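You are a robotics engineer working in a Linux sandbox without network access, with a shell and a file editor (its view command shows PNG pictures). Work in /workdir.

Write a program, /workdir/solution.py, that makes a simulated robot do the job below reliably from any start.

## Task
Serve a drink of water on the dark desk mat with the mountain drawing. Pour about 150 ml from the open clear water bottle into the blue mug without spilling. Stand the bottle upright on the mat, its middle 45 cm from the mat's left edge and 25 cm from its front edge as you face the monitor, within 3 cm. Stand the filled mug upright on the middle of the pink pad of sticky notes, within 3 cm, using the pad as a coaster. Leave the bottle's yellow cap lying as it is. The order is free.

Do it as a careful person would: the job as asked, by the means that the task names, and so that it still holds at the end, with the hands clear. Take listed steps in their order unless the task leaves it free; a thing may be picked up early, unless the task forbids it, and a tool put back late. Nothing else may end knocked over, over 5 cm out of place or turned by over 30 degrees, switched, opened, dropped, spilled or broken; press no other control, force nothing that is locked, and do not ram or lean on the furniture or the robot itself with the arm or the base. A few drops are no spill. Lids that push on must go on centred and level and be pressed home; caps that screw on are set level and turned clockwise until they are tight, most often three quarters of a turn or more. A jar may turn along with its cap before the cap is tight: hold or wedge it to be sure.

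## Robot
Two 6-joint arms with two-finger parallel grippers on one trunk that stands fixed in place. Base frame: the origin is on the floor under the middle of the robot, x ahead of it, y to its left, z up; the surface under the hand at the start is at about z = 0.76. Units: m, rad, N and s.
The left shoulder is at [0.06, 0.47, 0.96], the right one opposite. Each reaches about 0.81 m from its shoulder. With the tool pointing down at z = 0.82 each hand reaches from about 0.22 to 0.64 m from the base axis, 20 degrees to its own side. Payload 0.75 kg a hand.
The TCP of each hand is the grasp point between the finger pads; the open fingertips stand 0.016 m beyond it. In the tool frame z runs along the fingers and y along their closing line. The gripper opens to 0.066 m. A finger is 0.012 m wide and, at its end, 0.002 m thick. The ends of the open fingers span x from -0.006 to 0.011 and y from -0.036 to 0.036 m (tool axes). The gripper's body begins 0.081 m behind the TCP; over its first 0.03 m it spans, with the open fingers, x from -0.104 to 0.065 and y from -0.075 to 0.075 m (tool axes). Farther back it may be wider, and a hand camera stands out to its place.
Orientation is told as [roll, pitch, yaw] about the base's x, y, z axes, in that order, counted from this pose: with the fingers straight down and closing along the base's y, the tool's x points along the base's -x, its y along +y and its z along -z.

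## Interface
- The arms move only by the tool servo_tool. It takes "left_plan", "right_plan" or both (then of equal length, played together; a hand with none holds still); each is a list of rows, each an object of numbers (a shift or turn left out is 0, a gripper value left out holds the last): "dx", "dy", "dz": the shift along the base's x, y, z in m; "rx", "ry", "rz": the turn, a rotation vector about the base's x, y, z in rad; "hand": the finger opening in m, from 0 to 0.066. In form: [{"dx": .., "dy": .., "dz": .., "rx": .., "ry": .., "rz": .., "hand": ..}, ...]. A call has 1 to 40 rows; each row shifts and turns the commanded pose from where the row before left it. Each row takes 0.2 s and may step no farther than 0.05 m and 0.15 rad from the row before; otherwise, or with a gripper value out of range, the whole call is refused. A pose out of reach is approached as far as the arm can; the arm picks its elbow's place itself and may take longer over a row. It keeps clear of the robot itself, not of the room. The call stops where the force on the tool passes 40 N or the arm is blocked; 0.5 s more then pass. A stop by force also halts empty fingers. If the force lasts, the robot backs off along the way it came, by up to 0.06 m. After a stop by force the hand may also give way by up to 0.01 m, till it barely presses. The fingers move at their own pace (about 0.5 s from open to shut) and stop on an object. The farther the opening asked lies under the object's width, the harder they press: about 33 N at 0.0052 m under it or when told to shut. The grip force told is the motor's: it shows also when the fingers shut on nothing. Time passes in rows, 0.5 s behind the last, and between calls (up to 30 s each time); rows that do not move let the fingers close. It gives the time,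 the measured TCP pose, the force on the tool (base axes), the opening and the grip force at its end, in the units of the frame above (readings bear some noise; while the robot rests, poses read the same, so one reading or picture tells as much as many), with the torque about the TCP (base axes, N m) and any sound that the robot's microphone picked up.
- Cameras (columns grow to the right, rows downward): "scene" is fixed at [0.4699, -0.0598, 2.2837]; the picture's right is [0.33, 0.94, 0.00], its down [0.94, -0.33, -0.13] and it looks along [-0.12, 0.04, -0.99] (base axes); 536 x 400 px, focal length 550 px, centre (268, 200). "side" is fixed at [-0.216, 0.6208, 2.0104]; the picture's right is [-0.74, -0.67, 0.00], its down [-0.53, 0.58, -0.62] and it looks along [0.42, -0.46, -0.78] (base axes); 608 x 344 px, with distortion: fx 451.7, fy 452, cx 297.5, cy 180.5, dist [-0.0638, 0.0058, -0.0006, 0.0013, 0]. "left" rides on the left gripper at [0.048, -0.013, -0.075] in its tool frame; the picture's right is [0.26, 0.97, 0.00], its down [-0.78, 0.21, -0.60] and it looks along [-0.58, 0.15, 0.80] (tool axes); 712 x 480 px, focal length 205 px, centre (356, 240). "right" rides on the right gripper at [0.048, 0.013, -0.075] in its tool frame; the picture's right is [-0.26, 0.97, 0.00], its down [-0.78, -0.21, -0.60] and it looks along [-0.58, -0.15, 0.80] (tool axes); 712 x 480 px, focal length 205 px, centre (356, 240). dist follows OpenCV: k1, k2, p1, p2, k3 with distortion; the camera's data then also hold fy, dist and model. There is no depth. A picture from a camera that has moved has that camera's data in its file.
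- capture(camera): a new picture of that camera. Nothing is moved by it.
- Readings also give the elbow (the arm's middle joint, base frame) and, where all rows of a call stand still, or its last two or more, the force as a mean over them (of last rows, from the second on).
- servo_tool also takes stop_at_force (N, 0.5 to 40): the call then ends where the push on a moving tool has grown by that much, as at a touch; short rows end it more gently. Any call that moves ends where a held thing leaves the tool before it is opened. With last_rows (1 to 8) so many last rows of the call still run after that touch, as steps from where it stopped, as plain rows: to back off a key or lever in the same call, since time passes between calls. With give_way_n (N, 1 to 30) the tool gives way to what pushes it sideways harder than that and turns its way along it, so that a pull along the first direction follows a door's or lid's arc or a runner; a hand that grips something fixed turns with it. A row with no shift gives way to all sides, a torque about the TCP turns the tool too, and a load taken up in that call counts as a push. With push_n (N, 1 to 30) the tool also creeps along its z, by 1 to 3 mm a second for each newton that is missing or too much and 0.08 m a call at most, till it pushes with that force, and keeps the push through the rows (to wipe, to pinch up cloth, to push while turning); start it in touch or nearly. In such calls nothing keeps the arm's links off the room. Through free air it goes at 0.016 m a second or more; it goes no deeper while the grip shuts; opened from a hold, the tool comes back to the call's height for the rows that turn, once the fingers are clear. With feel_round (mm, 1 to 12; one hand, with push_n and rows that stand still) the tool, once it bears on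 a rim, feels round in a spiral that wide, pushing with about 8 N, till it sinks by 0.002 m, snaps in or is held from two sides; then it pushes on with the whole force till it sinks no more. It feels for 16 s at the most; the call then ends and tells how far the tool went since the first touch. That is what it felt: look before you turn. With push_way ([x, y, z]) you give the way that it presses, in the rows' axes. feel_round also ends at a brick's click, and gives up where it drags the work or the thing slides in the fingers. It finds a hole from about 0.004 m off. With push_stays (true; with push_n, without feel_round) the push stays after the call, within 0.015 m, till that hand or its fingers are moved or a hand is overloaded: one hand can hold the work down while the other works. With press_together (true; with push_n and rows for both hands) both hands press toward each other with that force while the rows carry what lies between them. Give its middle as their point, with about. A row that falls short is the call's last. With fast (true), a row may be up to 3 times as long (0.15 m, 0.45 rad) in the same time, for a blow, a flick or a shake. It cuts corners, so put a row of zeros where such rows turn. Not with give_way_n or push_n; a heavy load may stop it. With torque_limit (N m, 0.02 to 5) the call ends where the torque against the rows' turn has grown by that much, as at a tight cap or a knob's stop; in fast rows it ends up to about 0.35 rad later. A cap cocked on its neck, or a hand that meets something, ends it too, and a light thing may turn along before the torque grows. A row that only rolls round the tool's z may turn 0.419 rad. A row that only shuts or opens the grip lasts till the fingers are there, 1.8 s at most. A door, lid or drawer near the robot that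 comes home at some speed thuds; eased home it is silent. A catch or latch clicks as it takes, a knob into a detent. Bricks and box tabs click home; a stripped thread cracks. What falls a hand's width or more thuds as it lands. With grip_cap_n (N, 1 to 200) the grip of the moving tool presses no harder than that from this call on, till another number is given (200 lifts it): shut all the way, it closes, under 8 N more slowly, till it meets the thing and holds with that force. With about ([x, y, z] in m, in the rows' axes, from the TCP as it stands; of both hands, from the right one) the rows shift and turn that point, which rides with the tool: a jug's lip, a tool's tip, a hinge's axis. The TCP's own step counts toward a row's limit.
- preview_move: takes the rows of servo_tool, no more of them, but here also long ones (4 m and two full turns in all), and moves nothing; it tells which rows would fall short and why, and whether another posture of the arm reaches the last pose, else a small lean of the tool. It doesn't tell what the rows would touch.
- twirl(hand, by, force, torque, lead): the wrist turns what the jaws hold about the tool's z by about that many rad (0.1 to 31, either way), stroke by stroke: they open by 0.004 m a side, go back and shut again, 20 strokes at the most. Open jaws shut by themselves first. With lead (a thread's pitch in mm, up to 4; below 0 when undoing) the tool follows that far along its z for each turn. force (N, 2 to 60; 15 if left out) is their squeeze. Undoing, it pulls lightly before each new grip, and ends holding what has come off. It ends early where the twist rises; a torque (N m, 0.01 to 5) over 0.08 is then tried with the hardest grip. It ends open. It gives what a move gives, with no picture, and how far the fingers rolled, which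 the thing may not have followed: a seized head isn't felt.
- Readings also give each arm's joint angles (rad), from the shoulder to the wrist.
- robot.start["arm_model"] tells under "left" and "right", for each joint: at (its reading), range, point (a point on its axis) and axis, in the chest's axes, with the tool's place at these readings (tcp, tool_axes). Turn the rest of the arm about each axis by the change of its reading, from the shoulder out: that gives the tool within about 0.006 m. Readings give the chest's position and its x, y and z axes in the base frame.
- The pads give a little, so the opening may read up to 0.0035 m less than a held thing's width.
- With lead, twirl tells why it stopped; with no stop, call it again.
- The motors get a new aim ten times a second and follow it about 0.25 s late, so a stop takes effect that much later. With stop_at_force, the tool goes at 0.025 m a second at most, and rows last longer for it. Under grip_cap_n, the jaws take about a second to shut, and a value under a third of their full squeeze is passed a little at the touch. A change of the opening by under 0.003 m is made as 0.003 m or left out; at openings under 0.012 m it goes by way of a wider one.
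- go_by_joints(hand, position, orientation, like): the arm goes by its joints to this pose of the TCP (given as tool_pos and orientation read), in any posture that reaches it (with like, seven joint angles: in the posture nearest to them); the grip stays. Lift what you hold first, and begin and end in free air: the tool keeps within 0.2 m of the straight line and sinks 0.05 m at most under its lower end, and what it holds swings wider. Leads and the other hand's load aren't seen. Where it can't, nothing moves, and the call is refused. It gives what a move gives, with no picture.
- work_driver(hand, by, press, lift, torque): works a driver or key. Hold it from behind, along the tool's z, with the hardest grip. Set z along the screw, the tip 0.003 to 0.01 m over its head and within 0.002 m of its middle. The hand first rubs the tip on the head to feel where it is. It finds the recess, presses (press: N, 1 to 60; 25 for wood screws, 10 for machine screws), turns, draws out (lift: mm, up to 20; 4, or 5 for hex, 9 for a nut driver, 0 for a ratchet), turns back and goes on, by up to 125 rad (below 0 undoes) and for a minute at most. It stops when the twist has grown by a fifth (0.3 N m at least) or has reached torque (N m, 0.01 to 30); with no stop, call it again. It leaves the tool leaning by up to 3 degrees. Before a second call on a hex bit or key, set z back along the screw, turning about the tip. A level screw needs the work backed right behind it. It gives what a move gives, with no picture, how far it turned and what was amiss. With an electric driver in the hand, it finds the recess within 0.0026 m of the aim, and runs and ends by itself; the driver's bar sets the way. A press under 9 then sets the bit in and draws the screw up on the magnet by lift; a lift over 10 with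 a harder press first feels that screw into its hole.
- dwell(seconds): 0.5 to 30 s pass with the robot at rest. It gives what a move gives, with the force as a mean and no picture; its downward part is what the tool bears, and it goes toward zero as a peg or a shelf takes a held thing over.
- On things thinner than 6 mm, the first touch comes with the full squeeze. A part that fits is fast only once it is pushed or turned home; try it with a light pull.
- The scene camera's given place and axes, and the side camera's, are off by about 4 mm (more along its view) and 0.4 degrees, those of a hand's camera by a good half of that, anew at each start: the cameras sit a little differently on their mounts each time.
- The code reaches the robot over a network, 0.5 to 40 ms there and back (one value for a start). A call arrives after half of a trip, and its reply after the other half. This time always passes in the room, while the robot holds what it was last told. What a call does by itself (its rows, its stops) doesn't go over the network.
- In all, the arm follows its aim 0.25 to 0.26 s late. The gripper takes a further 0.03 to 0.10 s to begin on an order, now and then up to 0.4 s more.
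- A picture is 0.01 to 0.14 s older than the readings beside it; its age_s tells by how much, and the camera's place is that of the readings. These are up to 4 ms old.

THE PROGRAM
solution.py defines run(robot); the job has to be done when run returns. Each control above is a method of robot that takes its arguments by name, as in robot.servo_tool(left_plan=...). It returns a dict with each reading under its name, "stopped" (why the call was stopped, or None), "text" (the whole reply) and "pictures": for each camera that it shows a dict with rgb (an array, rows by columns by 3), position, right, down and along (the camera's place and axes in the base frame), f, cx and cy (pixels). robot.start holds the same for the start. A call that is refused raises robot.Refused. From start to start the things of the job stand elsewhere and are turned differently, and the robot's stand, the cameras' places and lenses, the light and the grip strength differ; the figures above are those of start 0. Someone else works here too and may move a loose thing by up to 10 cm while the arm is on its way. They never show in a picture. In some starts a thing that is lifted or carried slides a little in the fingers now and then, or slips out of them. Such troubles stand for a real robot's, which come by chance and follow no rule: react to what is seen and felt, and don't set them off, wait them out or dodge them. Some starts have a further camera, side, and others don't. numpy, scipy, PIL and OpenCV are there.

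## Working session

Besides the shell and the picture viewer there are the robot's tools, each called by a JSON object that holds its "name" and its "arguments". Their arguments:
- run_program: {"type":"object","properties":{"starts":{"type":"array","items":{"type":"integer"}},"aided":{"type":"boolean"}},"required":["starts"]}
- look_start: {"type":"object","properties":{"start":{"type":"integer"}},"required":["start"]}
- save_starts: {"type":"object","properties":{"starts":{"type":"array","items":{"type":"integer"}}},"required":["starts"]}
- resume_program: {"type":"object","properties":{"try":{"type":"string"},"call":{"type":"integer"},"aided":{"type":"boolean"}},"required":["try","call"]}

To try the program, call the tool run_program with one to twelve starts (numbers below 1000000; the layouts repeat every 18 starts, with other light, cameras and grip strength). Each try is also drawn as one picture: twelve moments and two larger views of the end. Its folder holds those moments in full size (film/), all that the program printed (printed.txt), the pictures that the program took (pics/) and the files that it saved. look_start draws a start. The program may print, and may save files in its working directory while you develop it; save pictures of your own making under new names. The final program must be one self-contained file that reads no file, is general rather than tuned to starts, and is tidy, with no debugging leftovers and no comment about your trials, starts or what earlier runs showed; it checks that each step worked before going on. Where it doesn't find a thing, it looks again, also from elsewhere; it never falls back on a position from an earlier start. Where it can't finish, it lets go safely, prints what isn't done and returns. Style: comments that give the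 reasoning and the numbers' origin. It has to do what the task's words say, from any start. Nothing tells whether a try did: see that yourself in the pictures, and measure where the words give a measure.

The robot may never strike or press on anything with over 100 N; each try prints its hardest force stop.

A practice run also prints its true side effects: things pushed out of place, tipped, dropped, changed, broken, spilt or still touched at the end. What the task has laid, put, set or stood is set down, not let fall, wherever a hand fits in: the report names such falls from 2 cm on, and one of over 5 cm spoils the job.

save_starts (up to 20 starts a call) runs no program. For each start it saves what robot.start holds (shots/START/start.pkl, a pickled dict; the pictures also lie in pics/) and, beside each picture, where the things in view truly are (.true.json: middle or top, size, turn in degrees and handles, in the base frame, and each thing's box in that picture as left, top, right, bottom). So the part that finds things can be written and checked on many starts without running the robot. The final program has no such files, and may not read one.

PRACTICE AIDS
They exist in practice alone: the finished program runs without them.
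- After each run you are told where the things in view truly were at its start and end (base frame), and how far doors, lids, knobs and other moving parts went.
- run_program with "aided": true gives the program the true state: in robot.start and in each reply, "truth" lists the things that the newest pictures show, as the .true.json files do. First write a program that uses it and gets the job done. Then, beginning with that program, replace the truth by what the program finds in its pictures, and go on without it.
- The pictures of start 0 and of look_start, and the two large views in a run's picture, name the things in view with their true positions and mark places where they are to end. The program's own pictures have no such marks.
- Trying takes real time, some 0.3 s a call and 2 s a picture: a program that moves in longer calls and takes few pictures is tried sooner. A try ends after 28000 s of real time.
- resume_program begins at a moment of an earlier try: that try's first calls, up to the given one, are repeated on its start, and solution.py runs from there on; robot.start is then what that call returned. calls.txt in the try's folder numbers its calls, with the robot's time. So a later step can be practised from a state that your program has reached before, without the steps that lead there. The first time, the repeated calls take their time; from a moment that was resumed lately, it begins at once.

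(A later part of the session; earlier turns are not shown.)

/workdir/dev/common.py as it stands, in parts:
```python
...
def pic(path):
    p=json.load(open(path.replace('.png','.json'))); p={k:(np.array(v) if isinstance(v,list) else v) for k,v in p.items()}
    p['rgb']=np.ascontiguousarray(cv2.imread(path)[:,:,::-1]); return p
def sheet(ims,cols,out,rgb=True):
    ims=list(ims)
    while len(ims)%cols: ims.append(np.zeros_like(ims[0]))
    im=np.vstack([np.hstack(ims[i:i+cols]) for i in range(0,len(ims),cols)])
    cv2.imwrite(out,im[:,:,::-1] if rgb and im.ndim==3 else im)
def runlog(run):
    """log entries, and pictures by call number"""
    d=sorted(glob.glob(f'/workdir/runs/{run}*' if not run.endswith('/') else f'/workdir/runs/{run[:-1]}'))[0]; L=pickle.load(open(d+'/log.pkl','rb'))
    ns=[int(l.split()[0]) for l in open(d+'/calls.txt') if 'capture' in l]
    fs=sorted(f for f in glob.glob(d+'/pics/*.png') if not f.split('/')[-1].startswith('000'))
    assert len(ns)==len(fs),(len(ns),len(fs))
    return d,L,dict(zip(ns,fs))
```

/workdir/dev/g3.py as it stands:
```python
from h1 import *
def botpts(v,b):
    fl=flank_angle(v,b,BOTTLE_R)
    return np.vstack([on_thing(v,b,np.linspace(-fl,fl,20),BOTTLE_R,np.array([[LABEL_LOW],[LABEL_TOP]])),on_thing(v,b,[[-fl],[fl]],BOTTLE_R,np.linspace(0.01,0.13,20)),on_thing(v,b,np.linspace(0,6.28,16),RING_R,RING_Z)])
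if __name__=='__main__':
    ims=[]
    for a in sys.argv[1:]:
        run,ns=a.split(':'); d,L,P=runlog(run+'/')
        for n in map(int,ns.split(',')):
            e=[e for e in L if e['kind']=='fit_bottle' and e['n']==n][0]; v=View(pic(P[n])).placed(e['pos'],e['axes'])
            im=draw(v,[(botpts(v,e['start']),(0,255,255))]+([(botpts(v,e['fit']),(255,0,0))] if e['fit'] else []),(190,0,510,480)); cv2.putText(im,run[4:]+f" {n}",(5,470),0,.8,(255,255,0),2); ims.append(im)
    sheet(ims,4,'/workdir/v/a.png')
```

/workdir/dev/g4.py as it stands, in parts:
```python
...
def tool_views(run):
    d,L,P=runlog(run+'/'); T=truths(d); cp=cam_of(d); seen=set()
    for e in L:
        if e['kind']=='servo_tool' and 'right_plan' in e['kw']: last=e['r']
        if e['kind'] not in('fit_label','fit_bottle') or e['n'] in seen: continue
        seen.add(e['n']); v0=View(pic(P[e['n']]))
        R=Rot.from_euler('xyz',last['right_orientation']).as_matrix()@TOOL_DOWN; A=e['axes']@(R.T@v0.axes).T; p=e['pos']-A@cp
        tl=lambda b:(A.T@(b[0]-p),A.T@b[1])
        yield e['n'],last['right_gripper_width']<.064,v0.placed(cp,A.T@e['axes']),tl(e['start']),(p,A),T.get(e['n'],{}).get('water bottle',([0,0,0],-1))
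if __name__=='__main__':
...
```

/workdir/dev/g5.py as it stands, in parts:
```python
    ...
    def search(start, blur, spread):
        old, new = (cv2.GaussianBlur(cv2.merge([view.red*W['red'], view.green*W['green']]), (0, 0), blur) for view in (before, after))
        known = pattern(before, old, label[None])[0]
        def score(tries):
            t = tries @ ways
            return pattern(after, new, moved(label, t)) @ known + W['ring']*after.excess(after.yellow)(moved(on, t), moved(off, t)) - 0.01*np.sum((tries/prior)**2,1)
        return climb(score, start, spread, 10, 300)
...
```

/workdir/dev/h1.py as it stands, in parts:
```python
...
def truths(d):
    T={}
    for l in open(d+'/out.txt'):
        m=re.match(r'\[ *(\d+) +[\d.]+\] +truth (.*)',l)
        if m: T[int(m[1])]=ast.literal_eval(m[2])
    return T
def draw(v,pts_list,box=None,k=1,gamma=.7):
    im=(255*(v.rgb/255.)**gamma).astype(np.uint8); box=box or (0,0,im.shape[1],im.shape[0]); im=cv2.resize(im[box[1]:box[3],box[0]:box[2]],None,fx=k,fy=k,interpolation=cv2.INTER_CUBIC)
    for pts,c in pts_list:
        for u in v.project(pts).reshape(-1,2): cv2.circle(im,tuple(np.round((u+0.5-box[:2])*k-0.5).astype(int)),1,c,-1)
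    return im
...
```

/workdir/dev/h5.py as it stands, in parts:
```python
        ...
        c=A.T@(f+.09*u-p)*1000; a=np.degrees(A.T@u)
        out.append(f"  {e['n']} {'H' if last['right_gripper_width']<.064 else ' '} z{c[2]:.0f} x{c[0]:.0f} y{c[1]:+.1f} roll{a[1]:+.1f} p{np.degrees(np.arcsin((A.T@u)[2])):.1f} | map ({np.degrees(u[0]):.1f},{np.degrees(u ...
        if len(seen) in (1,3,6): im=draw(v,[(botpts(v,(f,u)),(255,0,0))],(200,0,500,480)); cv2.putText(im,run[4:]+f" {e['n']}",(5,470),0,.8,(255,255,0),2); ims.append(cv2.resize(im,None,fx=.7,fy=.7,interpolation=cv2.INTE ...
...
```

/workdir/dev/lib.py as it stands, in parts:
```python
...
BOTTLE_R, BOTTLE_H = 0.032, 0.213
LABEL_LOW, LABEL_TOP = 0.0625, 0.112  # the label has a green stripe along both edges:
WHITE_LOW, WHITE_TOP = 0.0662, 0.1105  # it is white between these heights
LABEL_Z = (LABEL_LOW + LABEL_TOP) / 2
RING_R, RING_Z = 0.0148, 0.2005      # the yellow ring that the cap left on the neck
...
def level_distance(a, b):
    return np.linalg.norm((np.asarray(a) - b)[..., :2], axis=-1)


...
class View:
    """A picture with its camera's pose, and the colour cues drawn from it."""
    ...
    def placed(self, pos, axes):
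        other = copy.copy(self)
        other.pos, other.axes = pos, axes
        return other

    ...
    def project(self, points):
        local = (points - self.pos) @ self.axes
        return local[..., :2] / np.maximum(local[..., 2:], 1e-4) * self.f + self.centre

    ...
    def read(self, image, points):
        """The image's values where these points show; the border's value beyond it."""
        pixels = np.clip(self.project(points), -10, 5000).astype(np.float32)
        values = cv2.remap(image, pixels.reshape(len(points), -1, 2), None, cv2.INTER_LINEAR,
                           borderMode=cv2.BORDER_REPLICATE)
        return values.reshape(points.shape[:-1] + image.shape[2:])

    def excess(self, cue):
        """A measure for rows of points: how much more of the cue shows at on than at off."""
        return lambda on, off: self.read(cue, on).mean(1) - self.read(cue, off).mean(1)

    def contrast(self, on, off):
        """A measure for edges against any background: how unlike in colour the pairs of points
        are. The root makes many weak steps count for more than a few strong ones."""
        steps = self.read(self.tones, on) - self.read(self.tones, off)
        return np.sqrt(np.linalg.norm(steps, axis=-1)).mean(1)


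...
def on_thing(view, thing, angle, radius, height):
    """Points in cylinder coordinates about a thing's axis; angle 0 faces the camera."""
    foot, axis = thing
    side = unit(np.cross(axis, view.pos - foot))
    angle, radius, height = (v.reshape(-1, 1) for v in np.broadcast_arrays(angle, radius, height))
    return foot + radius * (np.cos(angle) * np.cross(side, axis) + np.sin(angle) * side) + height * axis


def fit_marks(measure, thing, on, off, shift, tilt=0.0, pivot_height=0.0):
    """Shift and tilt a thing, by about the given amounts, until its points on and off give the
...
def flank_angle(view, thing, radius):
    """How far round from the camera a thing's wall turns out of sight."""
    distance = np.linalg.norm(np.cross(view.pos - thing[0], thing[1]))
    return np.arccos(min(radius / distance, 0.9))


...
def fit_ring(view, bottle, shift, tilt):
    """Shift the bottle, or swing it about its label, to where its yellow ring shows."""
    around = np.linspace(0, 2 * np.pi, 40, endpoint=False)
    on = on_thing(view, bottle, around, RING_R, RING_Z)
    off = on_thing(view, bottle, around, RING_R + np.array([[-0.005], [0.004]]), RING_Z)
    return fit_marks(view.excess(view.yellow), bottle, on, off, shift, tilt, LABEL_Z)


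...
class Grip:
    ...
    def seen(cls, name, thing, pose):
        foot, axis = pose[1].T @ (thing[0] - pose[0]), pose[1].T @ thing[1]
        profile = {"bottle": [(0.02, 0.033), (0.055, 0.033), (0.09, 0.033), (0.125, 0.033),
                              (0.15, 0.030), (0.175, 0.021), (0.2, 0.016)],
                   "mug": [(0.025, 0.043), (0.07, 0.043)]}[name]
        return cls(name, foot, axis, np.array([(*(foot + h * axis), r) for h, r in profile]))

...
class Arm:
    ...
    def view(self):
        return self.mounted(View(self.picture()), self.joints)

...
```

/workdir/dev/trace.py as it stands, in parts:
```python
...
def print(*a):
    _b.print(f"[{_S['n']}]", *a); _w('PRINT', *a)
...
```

View /workdir/v/a.png

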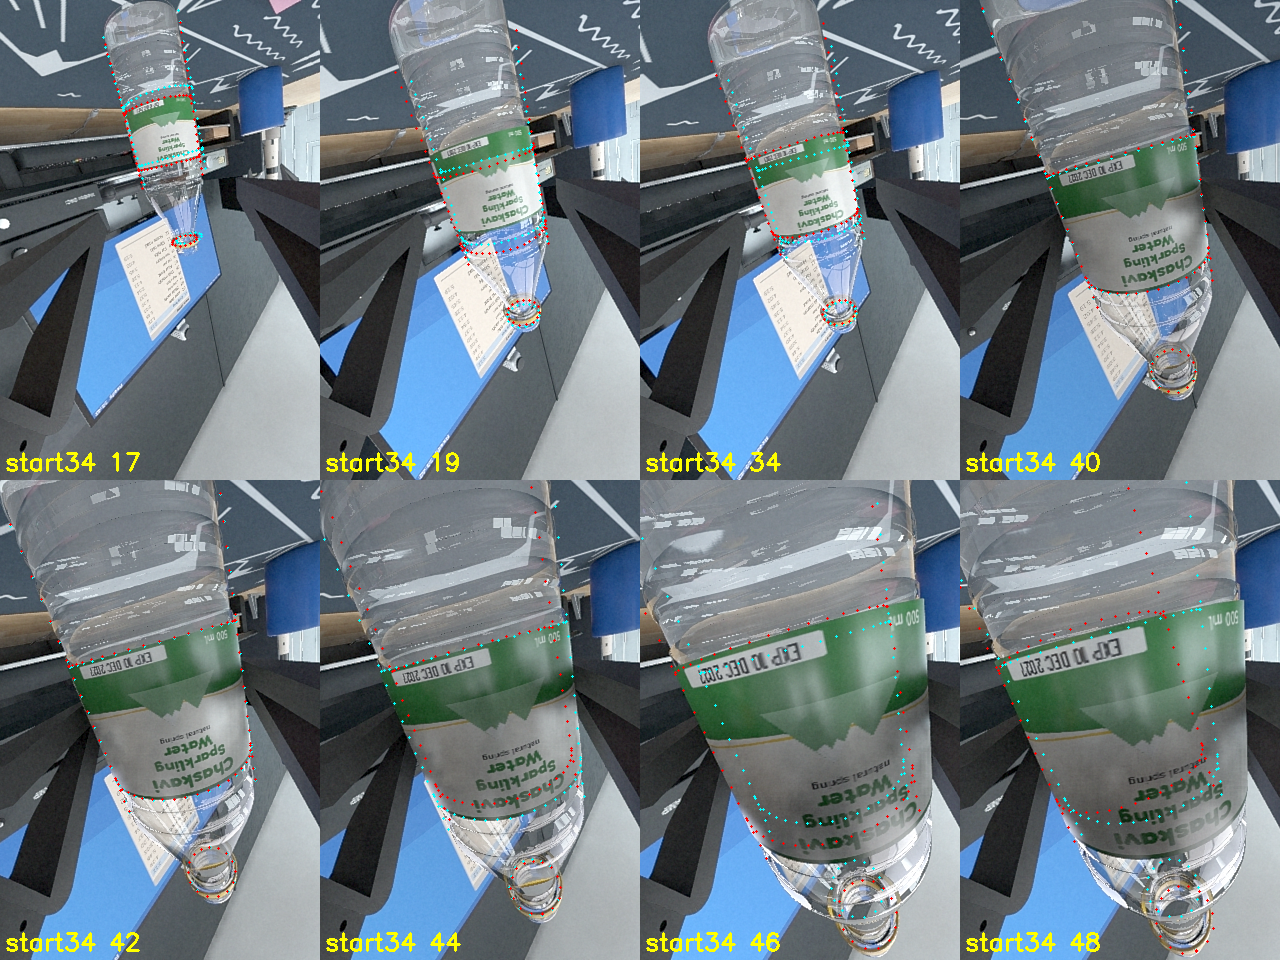

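```bash
cd /workdir && cp -r src /tmp/src_v8 && cat > dev/k1.py <<'EOF'
from h1 import *
from g3 import botpts
import time, lib
def fit_label2(view, bottle, shift):
    flank = flank_angle(view, bottle, BOTTLE_R)
    def border(inset, top):
        arcs = on_thing(view, bottle, np.linspace(-0.9, 0.9, 24) * flank, BOTTLE_R, [[LABEL_LOW + inset], [LABEL_TOP - inset]])
        return np.vstack([arcs, on_thing(view, bottle, [[-flank], [flank]], BOTTLE_R - inset, np.linspace(LABEL_LOW + 0.001, top, 12))])
    def measure(on, off):
        n = on.shape[1]
        green = view.read(view.green, on[:, :24]).mean(1) - 3 * view.read(view.green, off[:, n:]).mean(1)
        return W[0] * green + view.contrast(on, off[:, :n])
    for step, share in ((0.0017, 1.0), (0.0012, 0.5), (0.0006, 0.2)):
        on = border(step, 0.076); off = np.vstack([border(-step, 0.076), border(-step, 0.08), border(-3 * step, 0.09)])
        bottle, q = fit_marks(measure, bottle, on, off, shift * share)
    g = view.read(view.green, border(0.0017, 0.076)[None, :24]).mean() - view.read(view.green, border(-0.0017, 0.076)[None, :24]).mean()
    Q['g'] = g
    return bottle, q
W=[0.5]; Q={}
def fit_bottle2(view, bottle, shift):
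    bottle, quality = max((fit_label2(view, bottle, share * shift) for share in (0.5, 1)), key=lambda fit: fit[1])
    for tilt in (0.08, 0.02):
        swung, ring_quality = fit_ring(view, bottle, 0.0, tilt)
        if ring_quality > 0.04:
            bottle, quality = fit_label2(view, swung, 0.002)
    return bottle, quality
def entries(pats):
    for run in sum((runs(a) for a in pats),[]):
        d,L,P=runlog(run+'/'); T=truths(d); seen=set(); prev=-9
        for e in L:
            if e['kind']=='servo_tool' and 'right_plan' in e['kw']: last=e['r']
            if e['kind'] not in('fit_label','fit_bottle') or e['n'] in seen: continue
            seen.add(e['n'])
            if last['right_gripper_width']<.064: continue
            v=View(pic(P[e['n']])).placed(e['pos'],e['axes']); far=level_distance(v.pos,e['start'][0])>0.185
            yield run,e,v,(0.012 if far else 0.004),T.get(e['n'],{}).get('water bottle',([0,0,0],-1))
if __name__=='__main__':
    ims=[]; out=[]
    for run,e,v,sp,tr in entries(sys.argv[1:]):
        t=time.time(); b,q=fit_bottle2(v,e['start'],sp); t=time.time()-t
        old=e['fit'] if e['kind']=='fit_bottle' else None
        mid=lambda b:b[0]+.09*b[1]
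        dd=np.linalg.norm(mid(b)-mid(old))*1000 if old else -1
        print(run[4:],e['n'],f"sp {sp} dprior {(mid(b)-mid(e['start']))*1000} lean {np.degrees(b[1][:2])} true {tr[1]} q {q:.2f} g {Q['g']:.2f} dold {dd:.1f} {t:.1f}s",flush=True)
        if dd>2.0:
            im=draw(v,[(botpts(v,old),(0,255,255)),(botpts(v,b),(255,0,0))],(190,0,510,480)); cv2.putText(im,run[4:]+f" {e['n']}",(5,470),0,.8,(255,255,0),2); ims.append(im)
    if ims: sheet(ims[:12],4,'/workdir/v/a.png')
EOF
cd dev && python k1.py 008_start34 008_start14
```

```text
start34 17 sp 0.012 dprior [6.8 6.1 4.8] lean [ 0.4 -3.4] true 0 q 0.77 g 0.63 dold 4.4 1.6s
start34 19 sp 0.004 dprior [ -4.4  -6.5 -11.4] lean [-0.1  1.1] true 0 q 1.14 g 0.68 dold 11.3 1.4s
start34 32 sp 0.012 dprior [-3.5 -3.1 -1.7] lean [1.3 1.8] true 0 q 0.97 g 0.61 dold 4.4 1.6s
start34 34 sp 0.004 dprior [-2.7 -6.3 -7.2] lean [-0.2  0.5] true 0 q 1.11 g 0.68 dold 0.9 1.6s
start34 36 sp 0.004 dprior [-0.9 -0.5 -1.6] lean [-0.3  0.6] true 0 q 1.15 g 0.65 dold 0.6 1.5s
start34 38 sp 0.004 dprior [-0.1 -0.6 -0.6] lean [ 0.1 -0.1] true 0 q 1.21 g 0.63 dold 0.9 1.4s
start34 40 sp 0.004 dprior [-0.4 -0.4 -0.5] lean [ 0.  -0.1] true 0 q 1.44 g 0.61 dold 0.1 1.6s
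start34 42 sp 0.004 dprior [ 0.1 -0.2 -0.3] lean [-0.1 -0.1] true 0 q 1.36 g 0.57 dold 0.2 1.5s
start34 44 sp 0.004 dprior [-0.6 -0.6 -0.4] lean [0.  0.2] true 0 q 1.39 g 0.54 dold 9.0 1.4s
start34 46 sp 0.004 dprior [-10.8  -9.7  -3. ] lean [0.2 0.2] true 0 q 1.46 g 0.52 dold 7.1 1.5s
start34 48 sp 0.004 dprior [-10.7  -5.7   0.1] lean [ 1.  -1.7] true 2 q 1.45 g 0.50 dold 19.8 1.5s
start34 63 sp 0.012 dprior [1.9 7.2 8.8] lean [ 0.5 -0.1] true 0 q 0.98 g 0.61 dold 1.1 1.4s
start34 65 sp 0.004 dprior [-1.3 -4.6 -3.4] lean [0.  0.3] true 0 q 1.15 g 0.61 dold 1.1 1.5s
start34 67 sp 0.004 dprior [-0.2 -0.8 -0.6] lean [-0.1  0. ] true 0 q 1.19 g 0.64 dold 0.1 1.6s
start34 69 sp 0.004 dprior [ 0.2 -0.  -0.5] lean [0.  0.2] true 0 q 1.23 g 0.57 dold 0.2 1.5s
start34 71 sp 0.004 dprior [-0.  -0.5  0. ] lean [0.1 0. ] true 0 q 1.32 g 0.62 dold 0.1 1.3s
start34 73 sp 0.004 dprior [ 0.1 -0.  -0. ] lean [0.  0.1] true 0 q 1.29 g 0.61 dold 0.0 1.5s
start34 75 sp 0.004 dprior [-0.4 -0.3 -0.2] lean [ 0.  -0.1] true 0 q 1.36 g 0.53 dold 0.2 1.5s
start34 77 sp 0.004 dprior [-0.1 -0.1 -0.6] lean [-0.1 -0.1] true 0 q 1.43 g 0.55 dold 0.0 1.5s
start34 79 sp 0.004 dprior [ 0.1  0.  -0.3] lean [ 0.1 -0.2] true 0 q 1.48 g 0.56 dold 0.0 1.5s
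start14 47 sp 0.012 dprior [-11.5   4.7   2.5] lean [ 2.7 -0.3] true 0 q 0.92 g 0.66 dold 2.7 1.4s
start14 49 sp 0.004 dprior [-1.2 -1.4 -3.6] lean [0.3 0.8] true 0 q 1.16 g 0.66 dold 1.6 1.3s
start14 51 sp 0.004 dprior [ 0.5 -1.3 -0.8] lean [-0. -0.] true 0 q 1.21 g 0.65 dold 0.6 1.4s
start14 53 sp 0.004 dprior [ 0.1 -0.5 -0.5] lean [0.1 0. ] true 0 q 1.26 g 0.62 dold 0.4 1.5s
start14 55 sp 0.004 dprior [ 1.4  0.1 -0.1] lean [0.2 0.3] true 0 q 1.41 g 0.64 dold 0.3 1.4s
start14 57 sp 0.004 dprior [ 1.1 -0.3 -0.5] lean [-0.2 -0.3] true 0 q 1.43 g 0.57 dold 0.1 1.5s
start14 59 sp 0.004 dprior [ 0.2 -0.8 -0.5] lean [-0.3  0. ] true 0 q 1.39 g 0.60 dold 0.1 1.5s
start14 155 sp 0.012 dprior [-0.8 -1.   2.1] lean [2.5 1.2] true 0 q 0.84 g 0.59 dold 2.3 1.4s
start14 157 sp 0.004 dprior [-4.6 -3.7 -3.9] lean [ 0.5 -0.2] true 0 q 1.05 g 0.65 dold 3.0 1.4s
start14 159 sp 0.004 dprior [-0.1 -1.2 -0.6] lean [-0.   0.3] true 0 q 1.16 g 0.62 dold 1.0 1.5s
start14 161 sp 0.004 dprior [-0.  -0.8  0.2] lean [-0.2  0.3] true 0 q 1.32 g 0.61 dold 0.4 1.5s
start14 163 sp 0.004 dprior [ 0.5 -0.2 -0.5] lean [-0.2  0.2] true 0 q 1.37 g 0.58 dold 0.3 1.6s
start14 165 sp 0.004 dprior [-0.2 -0.7 -0.3] lean [-0.3  0.3] true 0 q 1.35 g 0.54 dold 0.3 1.6s
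start14 167 sp 0.004 dprior [ 3.3  1.2 -0.1] lean [-0.4  0. ] true 0 q 1.40 g 0.54 dold 0.2 1.7s
```

```bash
cd /workdir/dev && (OMP_NUM_THREADS=1 python k1.py 007 > /tmp/k007.txt &  OMP_NUM_THREADS=1 python k1.py 008_start11 008_start13 008_start15 008_start17 008_start19 008_start2 008_start3/ 008_start5 008_start7 > /tmp/k008.txt; wait); cat /tmp/k007.txt /tmp/k008.txt | wc -l; python - <<'EOF'
import re,numpy as np
for f in ('/tmp/k007.txt','/tmp/k008.txt'):
    qs=[];gs=[]
    for l in open(f):
        m=re.search(r'sp (\S+) dprior \[(.*?)\] lean \[(.*?)\] true (\S+) q (\S+) g (\S+) dold (\S+)',l)
        lean=np.linalg.norm(list(map(float,m[3].split()))); qs.append(float(m[5])); gs.append(float(m[6]))
        if float(m[7])>1.5 and m[1]!='0.012' or (abs(lean-float(m[4]))>2 and m[1]!='0.012') or float(m[5])<0.6 or float(m[7])>5: print(l.strip())
    print(np.percentile(qs,[0,5,50]).round(2).tolist(),np.percentile(gs,[0,5,50]).round(2).tolist())
EOF
```

```text
98
start16 155 sp 0.004 dprior [-0.1  1.3  1.8] lean [0.4 2.8] true 0 q 1.21 g 0.68 dold -1.0 1.2s
start16 158 sp 0.004 dprior [-2.  -2.1 -0.6] lean [0.6 2.7] true 0 q 1.27 g 0.66 dold -1.0 1.3s
start16 163 sp 0.004 dprior [-1.3 -1.2 -0.7] lean [0.4 2.4] true 0 q 1.37 g 0.65 dold -1.0 1.3s
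[0.79, 0.93, 1.21] [0.45, 0.65, 0.9]
start13 46 sp 0.004 dprior [-3.1 -7.5 -3.6] lean [-0.8  3.3] true 0 q 0.92 g 0.64 dold 8.8 1.5s
start20 45 sp 0.012 dprior [  0.7 -25.1   9.1] lean [1.1 1.1] true 0 q 1.07 g 0.87 dold 5.7 1.4s
start20 47 sp 0.004 dprior [-3.9  2.7 -0.4] lean [0.6 1.2] true 0 q 1.12 g 0.88 dold 3.4 1.4s
start20 49 sp 0.004 dprior [-2.8  0.3 -0.5] lean [0.1 0.8] true 0 q 1.22 g 0.88 dold 1.6 1.5s
[0.78, 0.93, 1.3] [0.57, 0.59, 0.72]Traceback (most recent call last):
  File "/workdir/dev/k1.py", line 39, in <module>
    for run,e,v,sp,tr in entries(sys.argv[1:]):
                         ~~~~~~~^^^^^^^^^^^^^^
  File "/workdir/dev/k1.py", line 29, in entries
    d,L,P=runlog(run+'/'); T=truths(d); seen=set(); prev=-9
          ~~~~~~^^^^^^^^^
  File "/workdir/dev/common.py", line 20, in runlog
    d=sorted(glob.glob(f'/workdir/runs/{run}*' if not run.endswith('/') else f'/workdir/runs/{run[:-1]}'))[0]; L=pickle.load(open(d+'/log.pkl','rb'))
      ~~~~~~~~~~~~~~~~~~~~~~~~~~~~~~~~~~~~~~~~~~~~~~~~~~~~~~~~~~~~~~~~~~~~~~~~~~~~~~~~~~~~~~~~~~~~~~~~~~~~^^^
IndexError: list index out of range
```

```bash
cd /workdir/dev && sed -i "s#def runs(pat): .*#def runs(pat): return [d.split('/')[-1] for d in sorted(glob.glob('/workdir/runs/'+(pat[:-1] if pat.endswith('/') else pat+'*')))]#" h1.py && (OMP_NUM_THREADS=1 python k1.py 008_start3/ 008_start5 008_start7 > /tmp/k009.txt & OMP_NUM_THREADS=1 python k1.py 008_start13 008_start20 | grep -E "^start13 4|^start13 5|start20 4"; wait); cat /tmp/k009.txt; grep -E "^\[ (4[2-9]|50) " ../runs/008_start13/out.txt | grep -E "fit_bottle|correct" | cut -c1-150
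```

```text
start13 44 sp 0.012 dprior [  7.8 -18.5 -11.6] lean [1.1 8.1] true 0 q 0.88 g 0.71 dold 2.4 1.0s
start13 46 sp 0.004 dprior [-3.1 -7.5 -3.6] lean [-0.8  3.3] true 0 q 0.92 g 0.64 dold 8.8 1.3s
start13 48 sp 0.004 dprior [-0.5  0.4 -0.1] lean [ 0.1 -0.1] true 0 q 1.09 g 0.74 dold 0.5 1.3s
start13 50 sp 0.004 dprior [-0.2  0.5  0. ] lean [-0.1 -0.1] true 0 q 1.14 g 0.73 dold 0.4 1.4s
start13 52 sp 0.004 dprior [ 0.1 -0.3 -0.2] lean [-0.1  0.1] true 0 q 1.14 g 0.72 dold 0.5 1.5s
start13 54 sp 0.004 dprior [ 0.4 -0.3 -0.1] lean [-0.3  0.2] true 0 q 1.16 g 0.72 dold 0.3 1.6s
start13 56 sp 0.004 dprior [ 0.3 -0.5 -0.2] lean [-0.2  0.3] true 0 q 1.14 g 0.70 dold 0.3 1.5s
start13 59 sp 0.004 dprior [-0.4  0.7  0.5] lean [ 0.1 -0.2] true 0 q 1.17 g 0.73 dold 0.2 1.5s
start20 45 sp 0.012 dprior [  0.7 -25.1   9.1] lean [1.1 1.1] true 0 q 1.07 g 0.87 dold 5.7 1.6s
start20 47 sp 0.004 dprior [-3.9  2.7 -0.4] lean [0.6 1.2] true 0 q 1.12 g 0.88 dold 3.4 1.5s
start20 49 sp 0.004 dprior [-2.8  0.3 -0.5] lean [0.1 0.8] true 0 q 1.22 g 0.88 dold 1.6 1.5s
start3 46 sp 0.012 dprior [-3.1 -0.8  1.4] lean [0.4 0.9] true 0 q 0.79 g 0.71 dold 0.5 1.3s
start3 48 sp 0.004 dprior [-2.2  0.4 -5.8] lean [ 0.7 -0.7] true 0 q 1.12 g 0.80 dold 2.4 1.3s
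start3 50 sp 0.004 dprior [-1.5 -0.7 -1.3] lean [ 0.3 -0.1] true 0 q 1.21 g 0.82 dold 0.7 1.3s
start3 52 sp 0.004 dprior [-0.2 -0.2 -0.2] lean [0.1 0. ] true 0 q 1.27 g 0.83 dold 0.6 1.4s
start3 54 sp 0.004 dprior [ 0.1 -0.2 -0.4] lean [-0.1 -0. ] true 0 q 1.35 g 0.87 dold 0.2 1.4s
start3 56 sp 0.004 dprior [-0.2 -0.6 -0.2] lean [-0.3 -0. ] true 0 q 1.39 g 0.90 dold 0.1 1.5s
start3 58 sp 0.004 dprior [ 0.1 -0.  -0.1] lean [-0.4 -0.1] true 0 q 1.44 g 0.94 dold 0.0 1.5s
start5 44 sp 0.012 dprior [-0.9  2.5  8.2] lean [-2.7 -5.7] true 0 q 0.87 g 0.61 dold 3.9 1.1s
start5 46 sp 0.004 dprior [-2.1 -1.3 -3.2] lean [-0.2  0.4] true 0 q 1.25 g 0.97 dold 0.6 1.4s
start5 48 sp 0.004 dprior [ 0.2 -0.1 -1. ] lean [ 0.1 -0.1] true 0 q 1.30 g 0.94 dold 0.2 1.4s
start5 50 sp 0.004 dprior [-0.1  0.4 -0.1] lean [-0.1 -0.1] true 0 q 1.33 g 0.91 dold 0.4 1.5s
start5 52 sp 0.004 dprior [-0.1  0.  -0.4] lean [ 0.1 -0.2] true 0 q 1.42 g 0.91 dold 0.1 1.5s
start5 54 sp 0.004 dprior [-0.  -0.2  0.1] lean [ 0.1 -0.4] true 0 q 1.48 g 0.90 dold 0.2 1.6s
start5 56 sp 0.004 dprior [ 0.1  0.1 -0.3] lean [-0.  -0.4] true 0 q 1.43 g 0.90 dold 0.1 1.5s
start7 55 sp 0.012 dprior [-8.4 16.8 -6.6] lean [7.5 6.2] true 0 q 0.69 g 0.68 dold 4.0 1.2s
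start7 57 sp 0.004 dprior [ 1.9 -7.  -4.6] lean [0.2 0.7] true 0 q 1.04 g 0.97 dold 2.2 1.4s
start7 59 sp 0.004 dprior [-0.1 -3.1 -1.3] lean [0.2 0.6] true 0 q 1.12 g 0.95 dold 1.8 1.4s
start7 61 sp 0.004 dprior [-0.9 -1.7 -0.3] lean [-0.1  0.2] true 0 q 1.15 g 0.94 dold 1.4 1.4s
start7 63 sp 0.004 dprior [ 0.3 -1.3 -0.1] lean [-0.1  0.2] true 0 q 1.19 g 0.92 dold 0.8 1.6s
start7 65 sp 0.004 dprior [ 0.9 -1.  -0.4] lean [-0.2  0.2] true 0 q 1.25 g 0.92 dold 0.6 1.5s
start7 67 sp 0.004 dprior [ 0.2 -1.4 -0.2] lean [-0.4  0.2] true 0 q 1.28 g 0.90 dold 0.4 1.4s
[ 44   55.2]   fit_bottle foot [ 324.3 -291.2  753.8] dlabel [  7.3 -18.1  -9.2] lean [-0.4  1.2] q 0.39/0.13 (1.3s)
[ 44   55.2]   correct right offs [ 3.3 -0.6 -0.5 -1.6  0.8  2.3] q [ -31.6   65.1  134.6 -112.6  -86.1   17. ] 
[ 46   58.5]   fit_bottle foot [ 313.6 -271.5  759.7] dlabel [-3.1  1.3 -3.3] lean [-0.2  1.1] q 0.30/0.23 (1.2s)
[ 46   58.5]   correct right offs [ 3.  -1.2 -1.3 -1.9 -0.4  2.9] q [-19.   53.4 133.7 -99.6 -77.1   7.9] 
[ 48   61.0]   fit_bottle foot [ 315.4 -269.8  762.9] dlabel [-0.8  0.8 -0.1] lean [ 0.1 -0.3] q 0.31/0.24 (1.3s)
[ 48   61.0]   correct right offs [ 2.9 -0.8 -1.4 -2.1 -0.1  3.2] q [-12.   53.2 135.6 -91.4 -74.8   5.1] 
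[ 50   63.2]   fit_bottle foot [ 315.9 -270.1  763. ] dlabel [-0.5  0.7 -0. ] lean [ 0.  -0.2] q 0.33/0.26 (1.3s)
[ 50   63.2]   correct right offs [ 2.8 -0.6 -1.5 -2.3  0.1  3.4] q [ -8.2  53.2 135.7 -88.3 -74.6   5.5] 
```

```bash
cd /workdir/dev && cat > k2.py <<'EOF'
from k1 import *
ims=[]
for a in sys.argv[1:]:
    run,ns=a.split(':'); ns=list(map(int,ns.split(',')))
    for r,e,v,sp,tr in entries([run+'/']):
        if e['n'] not in ns: continue
        b,q=fit_bottle2(v,e['start'],sp); c=v.project(b[0]+.12*b[1]).astype(int); box=(c[0]-80,max(c[1]-100,0),c[0]+80,max(c[1]-100,0)+240)
        im=draw(v,[(botpts(v,e['fit']),(0,255,255)),(botpts(v,b),(255,0,0))],box,2); cv2.putText(im,run[4:]+f" {e['n']}",(5,470),0,.8,(255,255,0),2); ims.append(im)
        g=cv2.resize(cv2.merge([v.yellow,v.green,v.green*0])[box[1]:box[3],box[0]:box[2]],None,fx=2,fy=2); ims.append((g*255).astype(np.uint8))
sheet(ims,4,'/workdir/v/a.png')
EOF
python k2.py 008_start13:44,46 008_start7:55 008_start5:44
```

```text
(no output)
```

View /workdir/v/a.png

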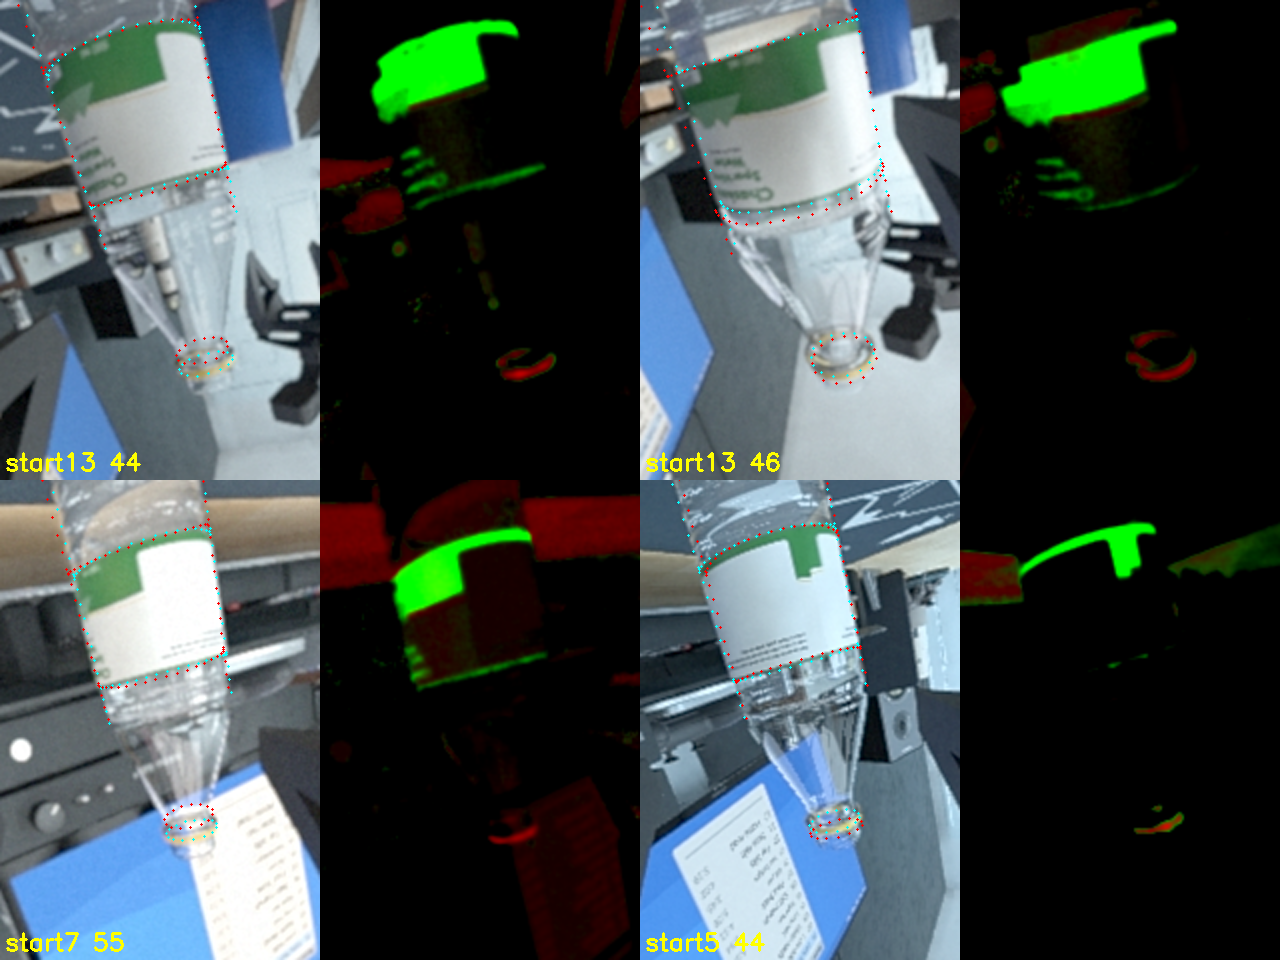

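```bash
cd /workdir/dev && python - <<'EOF'
s=open('k1.py').read()
a=s.index('def fit_label2'); b=s.index('W=[0.5]')
s=s[:a]+'''def fit_label2(view, bottle, shift):
    flank = flank_angle(view, bottle, BOTTLE_R)
    def border(inset):
        heights = [[LABEL_LOW + inset], [WHITE_TOP - inset / 2]]
        return np.vstack([on_thing(view, bottle, np.linspace(-0.9, 0.9, 24) * flank, BOTTLE_R, heights),
                          on_thing(view, bottle, [[-flank], [flank]], BOTTLE_R - inset, np.linspace(LABEL_LOW + 0.001, 0.076, 12))])
    def measure(on, off):
        stripes = view.read(view.green, on[:, :24]).mean(1) + view.read(view.green, off[:, 24:48]).mean(1)
        return view.contrast(on, off[:, :72]) + W[0] * stripes - W[1] * view.read(view.green, off[:, 72:]).mean(1)
    for step, share in ((0.0017, 1.0), (0.0012, 0.5), (0.0006, 0.2)):
        beyond = border(-step)[np.r_[:24, 48:72]], border(-0.004), border(-0.008)
        bottle, q = fit_marks(measure, bottle, border(step), np.vstack([border(-step), *beyond]), shift * share)
    g = view.read(view.green, border(0.0017)[None, :24]).mean() - view.read(view.green, border(-0.0017)[None, :24]).mean()
    Q['g'] = g
    return bottle, q
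def fit_ring(view, bottle, shift, tilt):
    around = np.r_[np.linspace(-np.pi, np.pi, 20, endpoint=False), np.linspace(-1.5, 1.5, 20)]
    on = on_thing(view, bottle, around, RING_R, RING_Z)
    off = on_thing(view, bottle, around, RING_R + np.array([[-0.005], [0.004]]), RING_Z)
    return fit_marks(view.excess(view.yellow), bottle, on, off, shift, tilt, LABEL_Z)
'''+s[b:].replace('W=[0.5]','W=[0.5,1.5]')
open('k1.py','w').write(s)
EOF
cat > k3.py <<'EOF'
import re,sys,numpy as np
qs=[];gs=[];far=[];near=[]
for f in sys.argv[1:]:
    for l in open(f):
        m=re.search(r'sp (\S+) dprior \[(.*?)\] lean \[(.*?)\] true (\S+) q (\S+) g (\S+) dold (\S+)',l)
        lean=np.linalg.norm(list(map(float,m[3].split()))); qs.append(float(m[5])); gs.append(float(m[6]))
        (far if m[1]=='0.012' else near).append(abs(lean-float(m[4])))
        if (float(m[7])>2 or abs(lean-float(m[4]))>1.5) and m[1]!='0.012' or float(m[5])<0.6 or float(m[7])>5 or lean>4: print(l.strip())
print(len(qs),'q',np.percentile(qs,[0,5,50]).round(2).tolist(),'g',np.percentile(gs,[0,5,50]).round(2).tolist(),'lean far',np.percentile(far,[50,90,100]).round(1).tolist(),'near',np.percentile(near,[50,90,100]).round(1).tolist())
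EOF
(OMP_NUM_THREADS=1 python k1.py 007 008_start5 008_start7 008_start3/ > /tmp/ka.txt &  OMP_NUM_THREADS=1 python k1.py 008_start1 008_start2 008_start34 > /tmp/kb.txt; wait); python k3.py /tmp/ka.txt /tmp/kb.txt
```

```text
start1 47 sp 0.004 dprior [ 1.2 -0.  -1.5] lean [ 1.9 -0.2] true 0 q 1.40 g 0.95 dold -1.0 1.8s
start1 50 sp 0.004 dprior [ 0.6 -2.4  0.2] lean [ 1.5 -0.4] true 0 q 1.48 g 0.94 dold -1.0 1.8s
start10 48 sp 0.004 dprior [-3.6  1.8 -0.8] lean [0.2 2. ] true 0 q 1.16 g 0.99 dold -1.0 1.9s
start12 19 sp 0.004 dprior [-1.4 -2.7 -0.7] lean [-1.4  0.9] true 0 q 1.36 g 0.73 dold -1.0 1.7s
start12 22 sp 0.004 dprior [-0.7 -1.6 -0.6] lean [-1.6  0.7] true 0 q 1.49 g 0.70 dold -1.0 1.6s
start16 155 sp 0.004 dprior [0.3 1.9 1.7] lean [0.5 3. ] true 0 q 1.35 g 0.68 dold -1.0 1.8s
start16 158 sp 0.004 dprior [-1.9 -1.9 -0.6] lean [0.6 2.8] true 0 q 1.45 g 0.66 dold -1.0 1.7s
start16 163 sp 0.004 dprior [-1.3 -1.2 -0.7] lean [0.3 2.3] true 0 q 1.42 g 0.66 dold -1.0 1.6s
start6 58 sp 0.004 dprior [-4.4  0.8 -3. ] lean [-0.5  1.8] true 0 q 1.68 g 0.99 dold -1.0 1.9s
start6 61 sp 0.004 dprior [-1.5  1.3 -0.2] lean [-0.5  1.6] true 0 q 1.78 g 0.98 dold -1.0 2.0s
start9 48 sp 0.004 dprior [-2.4  0.2 -2.6] lean [-0.9  1.4] true 0 q 1.44 g 0.97 dold -1.0 1.9s
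start9 51 sp 0.004 dprior [-0.4 -0.3  0.3] lean [-1.   1.2] true 0 q 1.51 g 0.96 dold -1.0 2.0s
start11 53 sp 0.004 dprior [1.7 0.6 0.6] lean [-0.9  1.3] true 0 q 1.37 g 0.92 dold 0.2 1.7s
start20 47 sp 0.004 dprior [-3.4  3.3 -0.5] lean [0.7 1.5] true 0 q 1.23 g 0.90 dold 2.6 1.9s
start34 19 sp 0.004 dprior [ -4.5  -7.5 -11.6] lean [-0.1  1.6] true 0 q 1.36 g 0.67 dold 11.4 1.8s
start34 44 sp 0.004 dprior [-0.6 -0.5 -0.4] lean [0.  0.1] true 0 q 1.50 g 0.54 dold 9.0 1.9s
start34 46 sp 0.004 dprior [-11.   -9.7  -3. ] lean [0.3 0.3] true 0 q 1.45 g 0.50 dold 7.3 1.8s
start34 48 sp 0.004 dprior [-10.7  -5.7   0.1] lean [ 1.1 -1.6] true 2 q 1.44 g 0.49 dold 19.9 1.9s
153 q [0.95, 1.1, 1.41] g [0.44, 0.54, 0.73] lean far [1.3, 2.2, 3.2] near [0.3, 1.6, 3.0]
```

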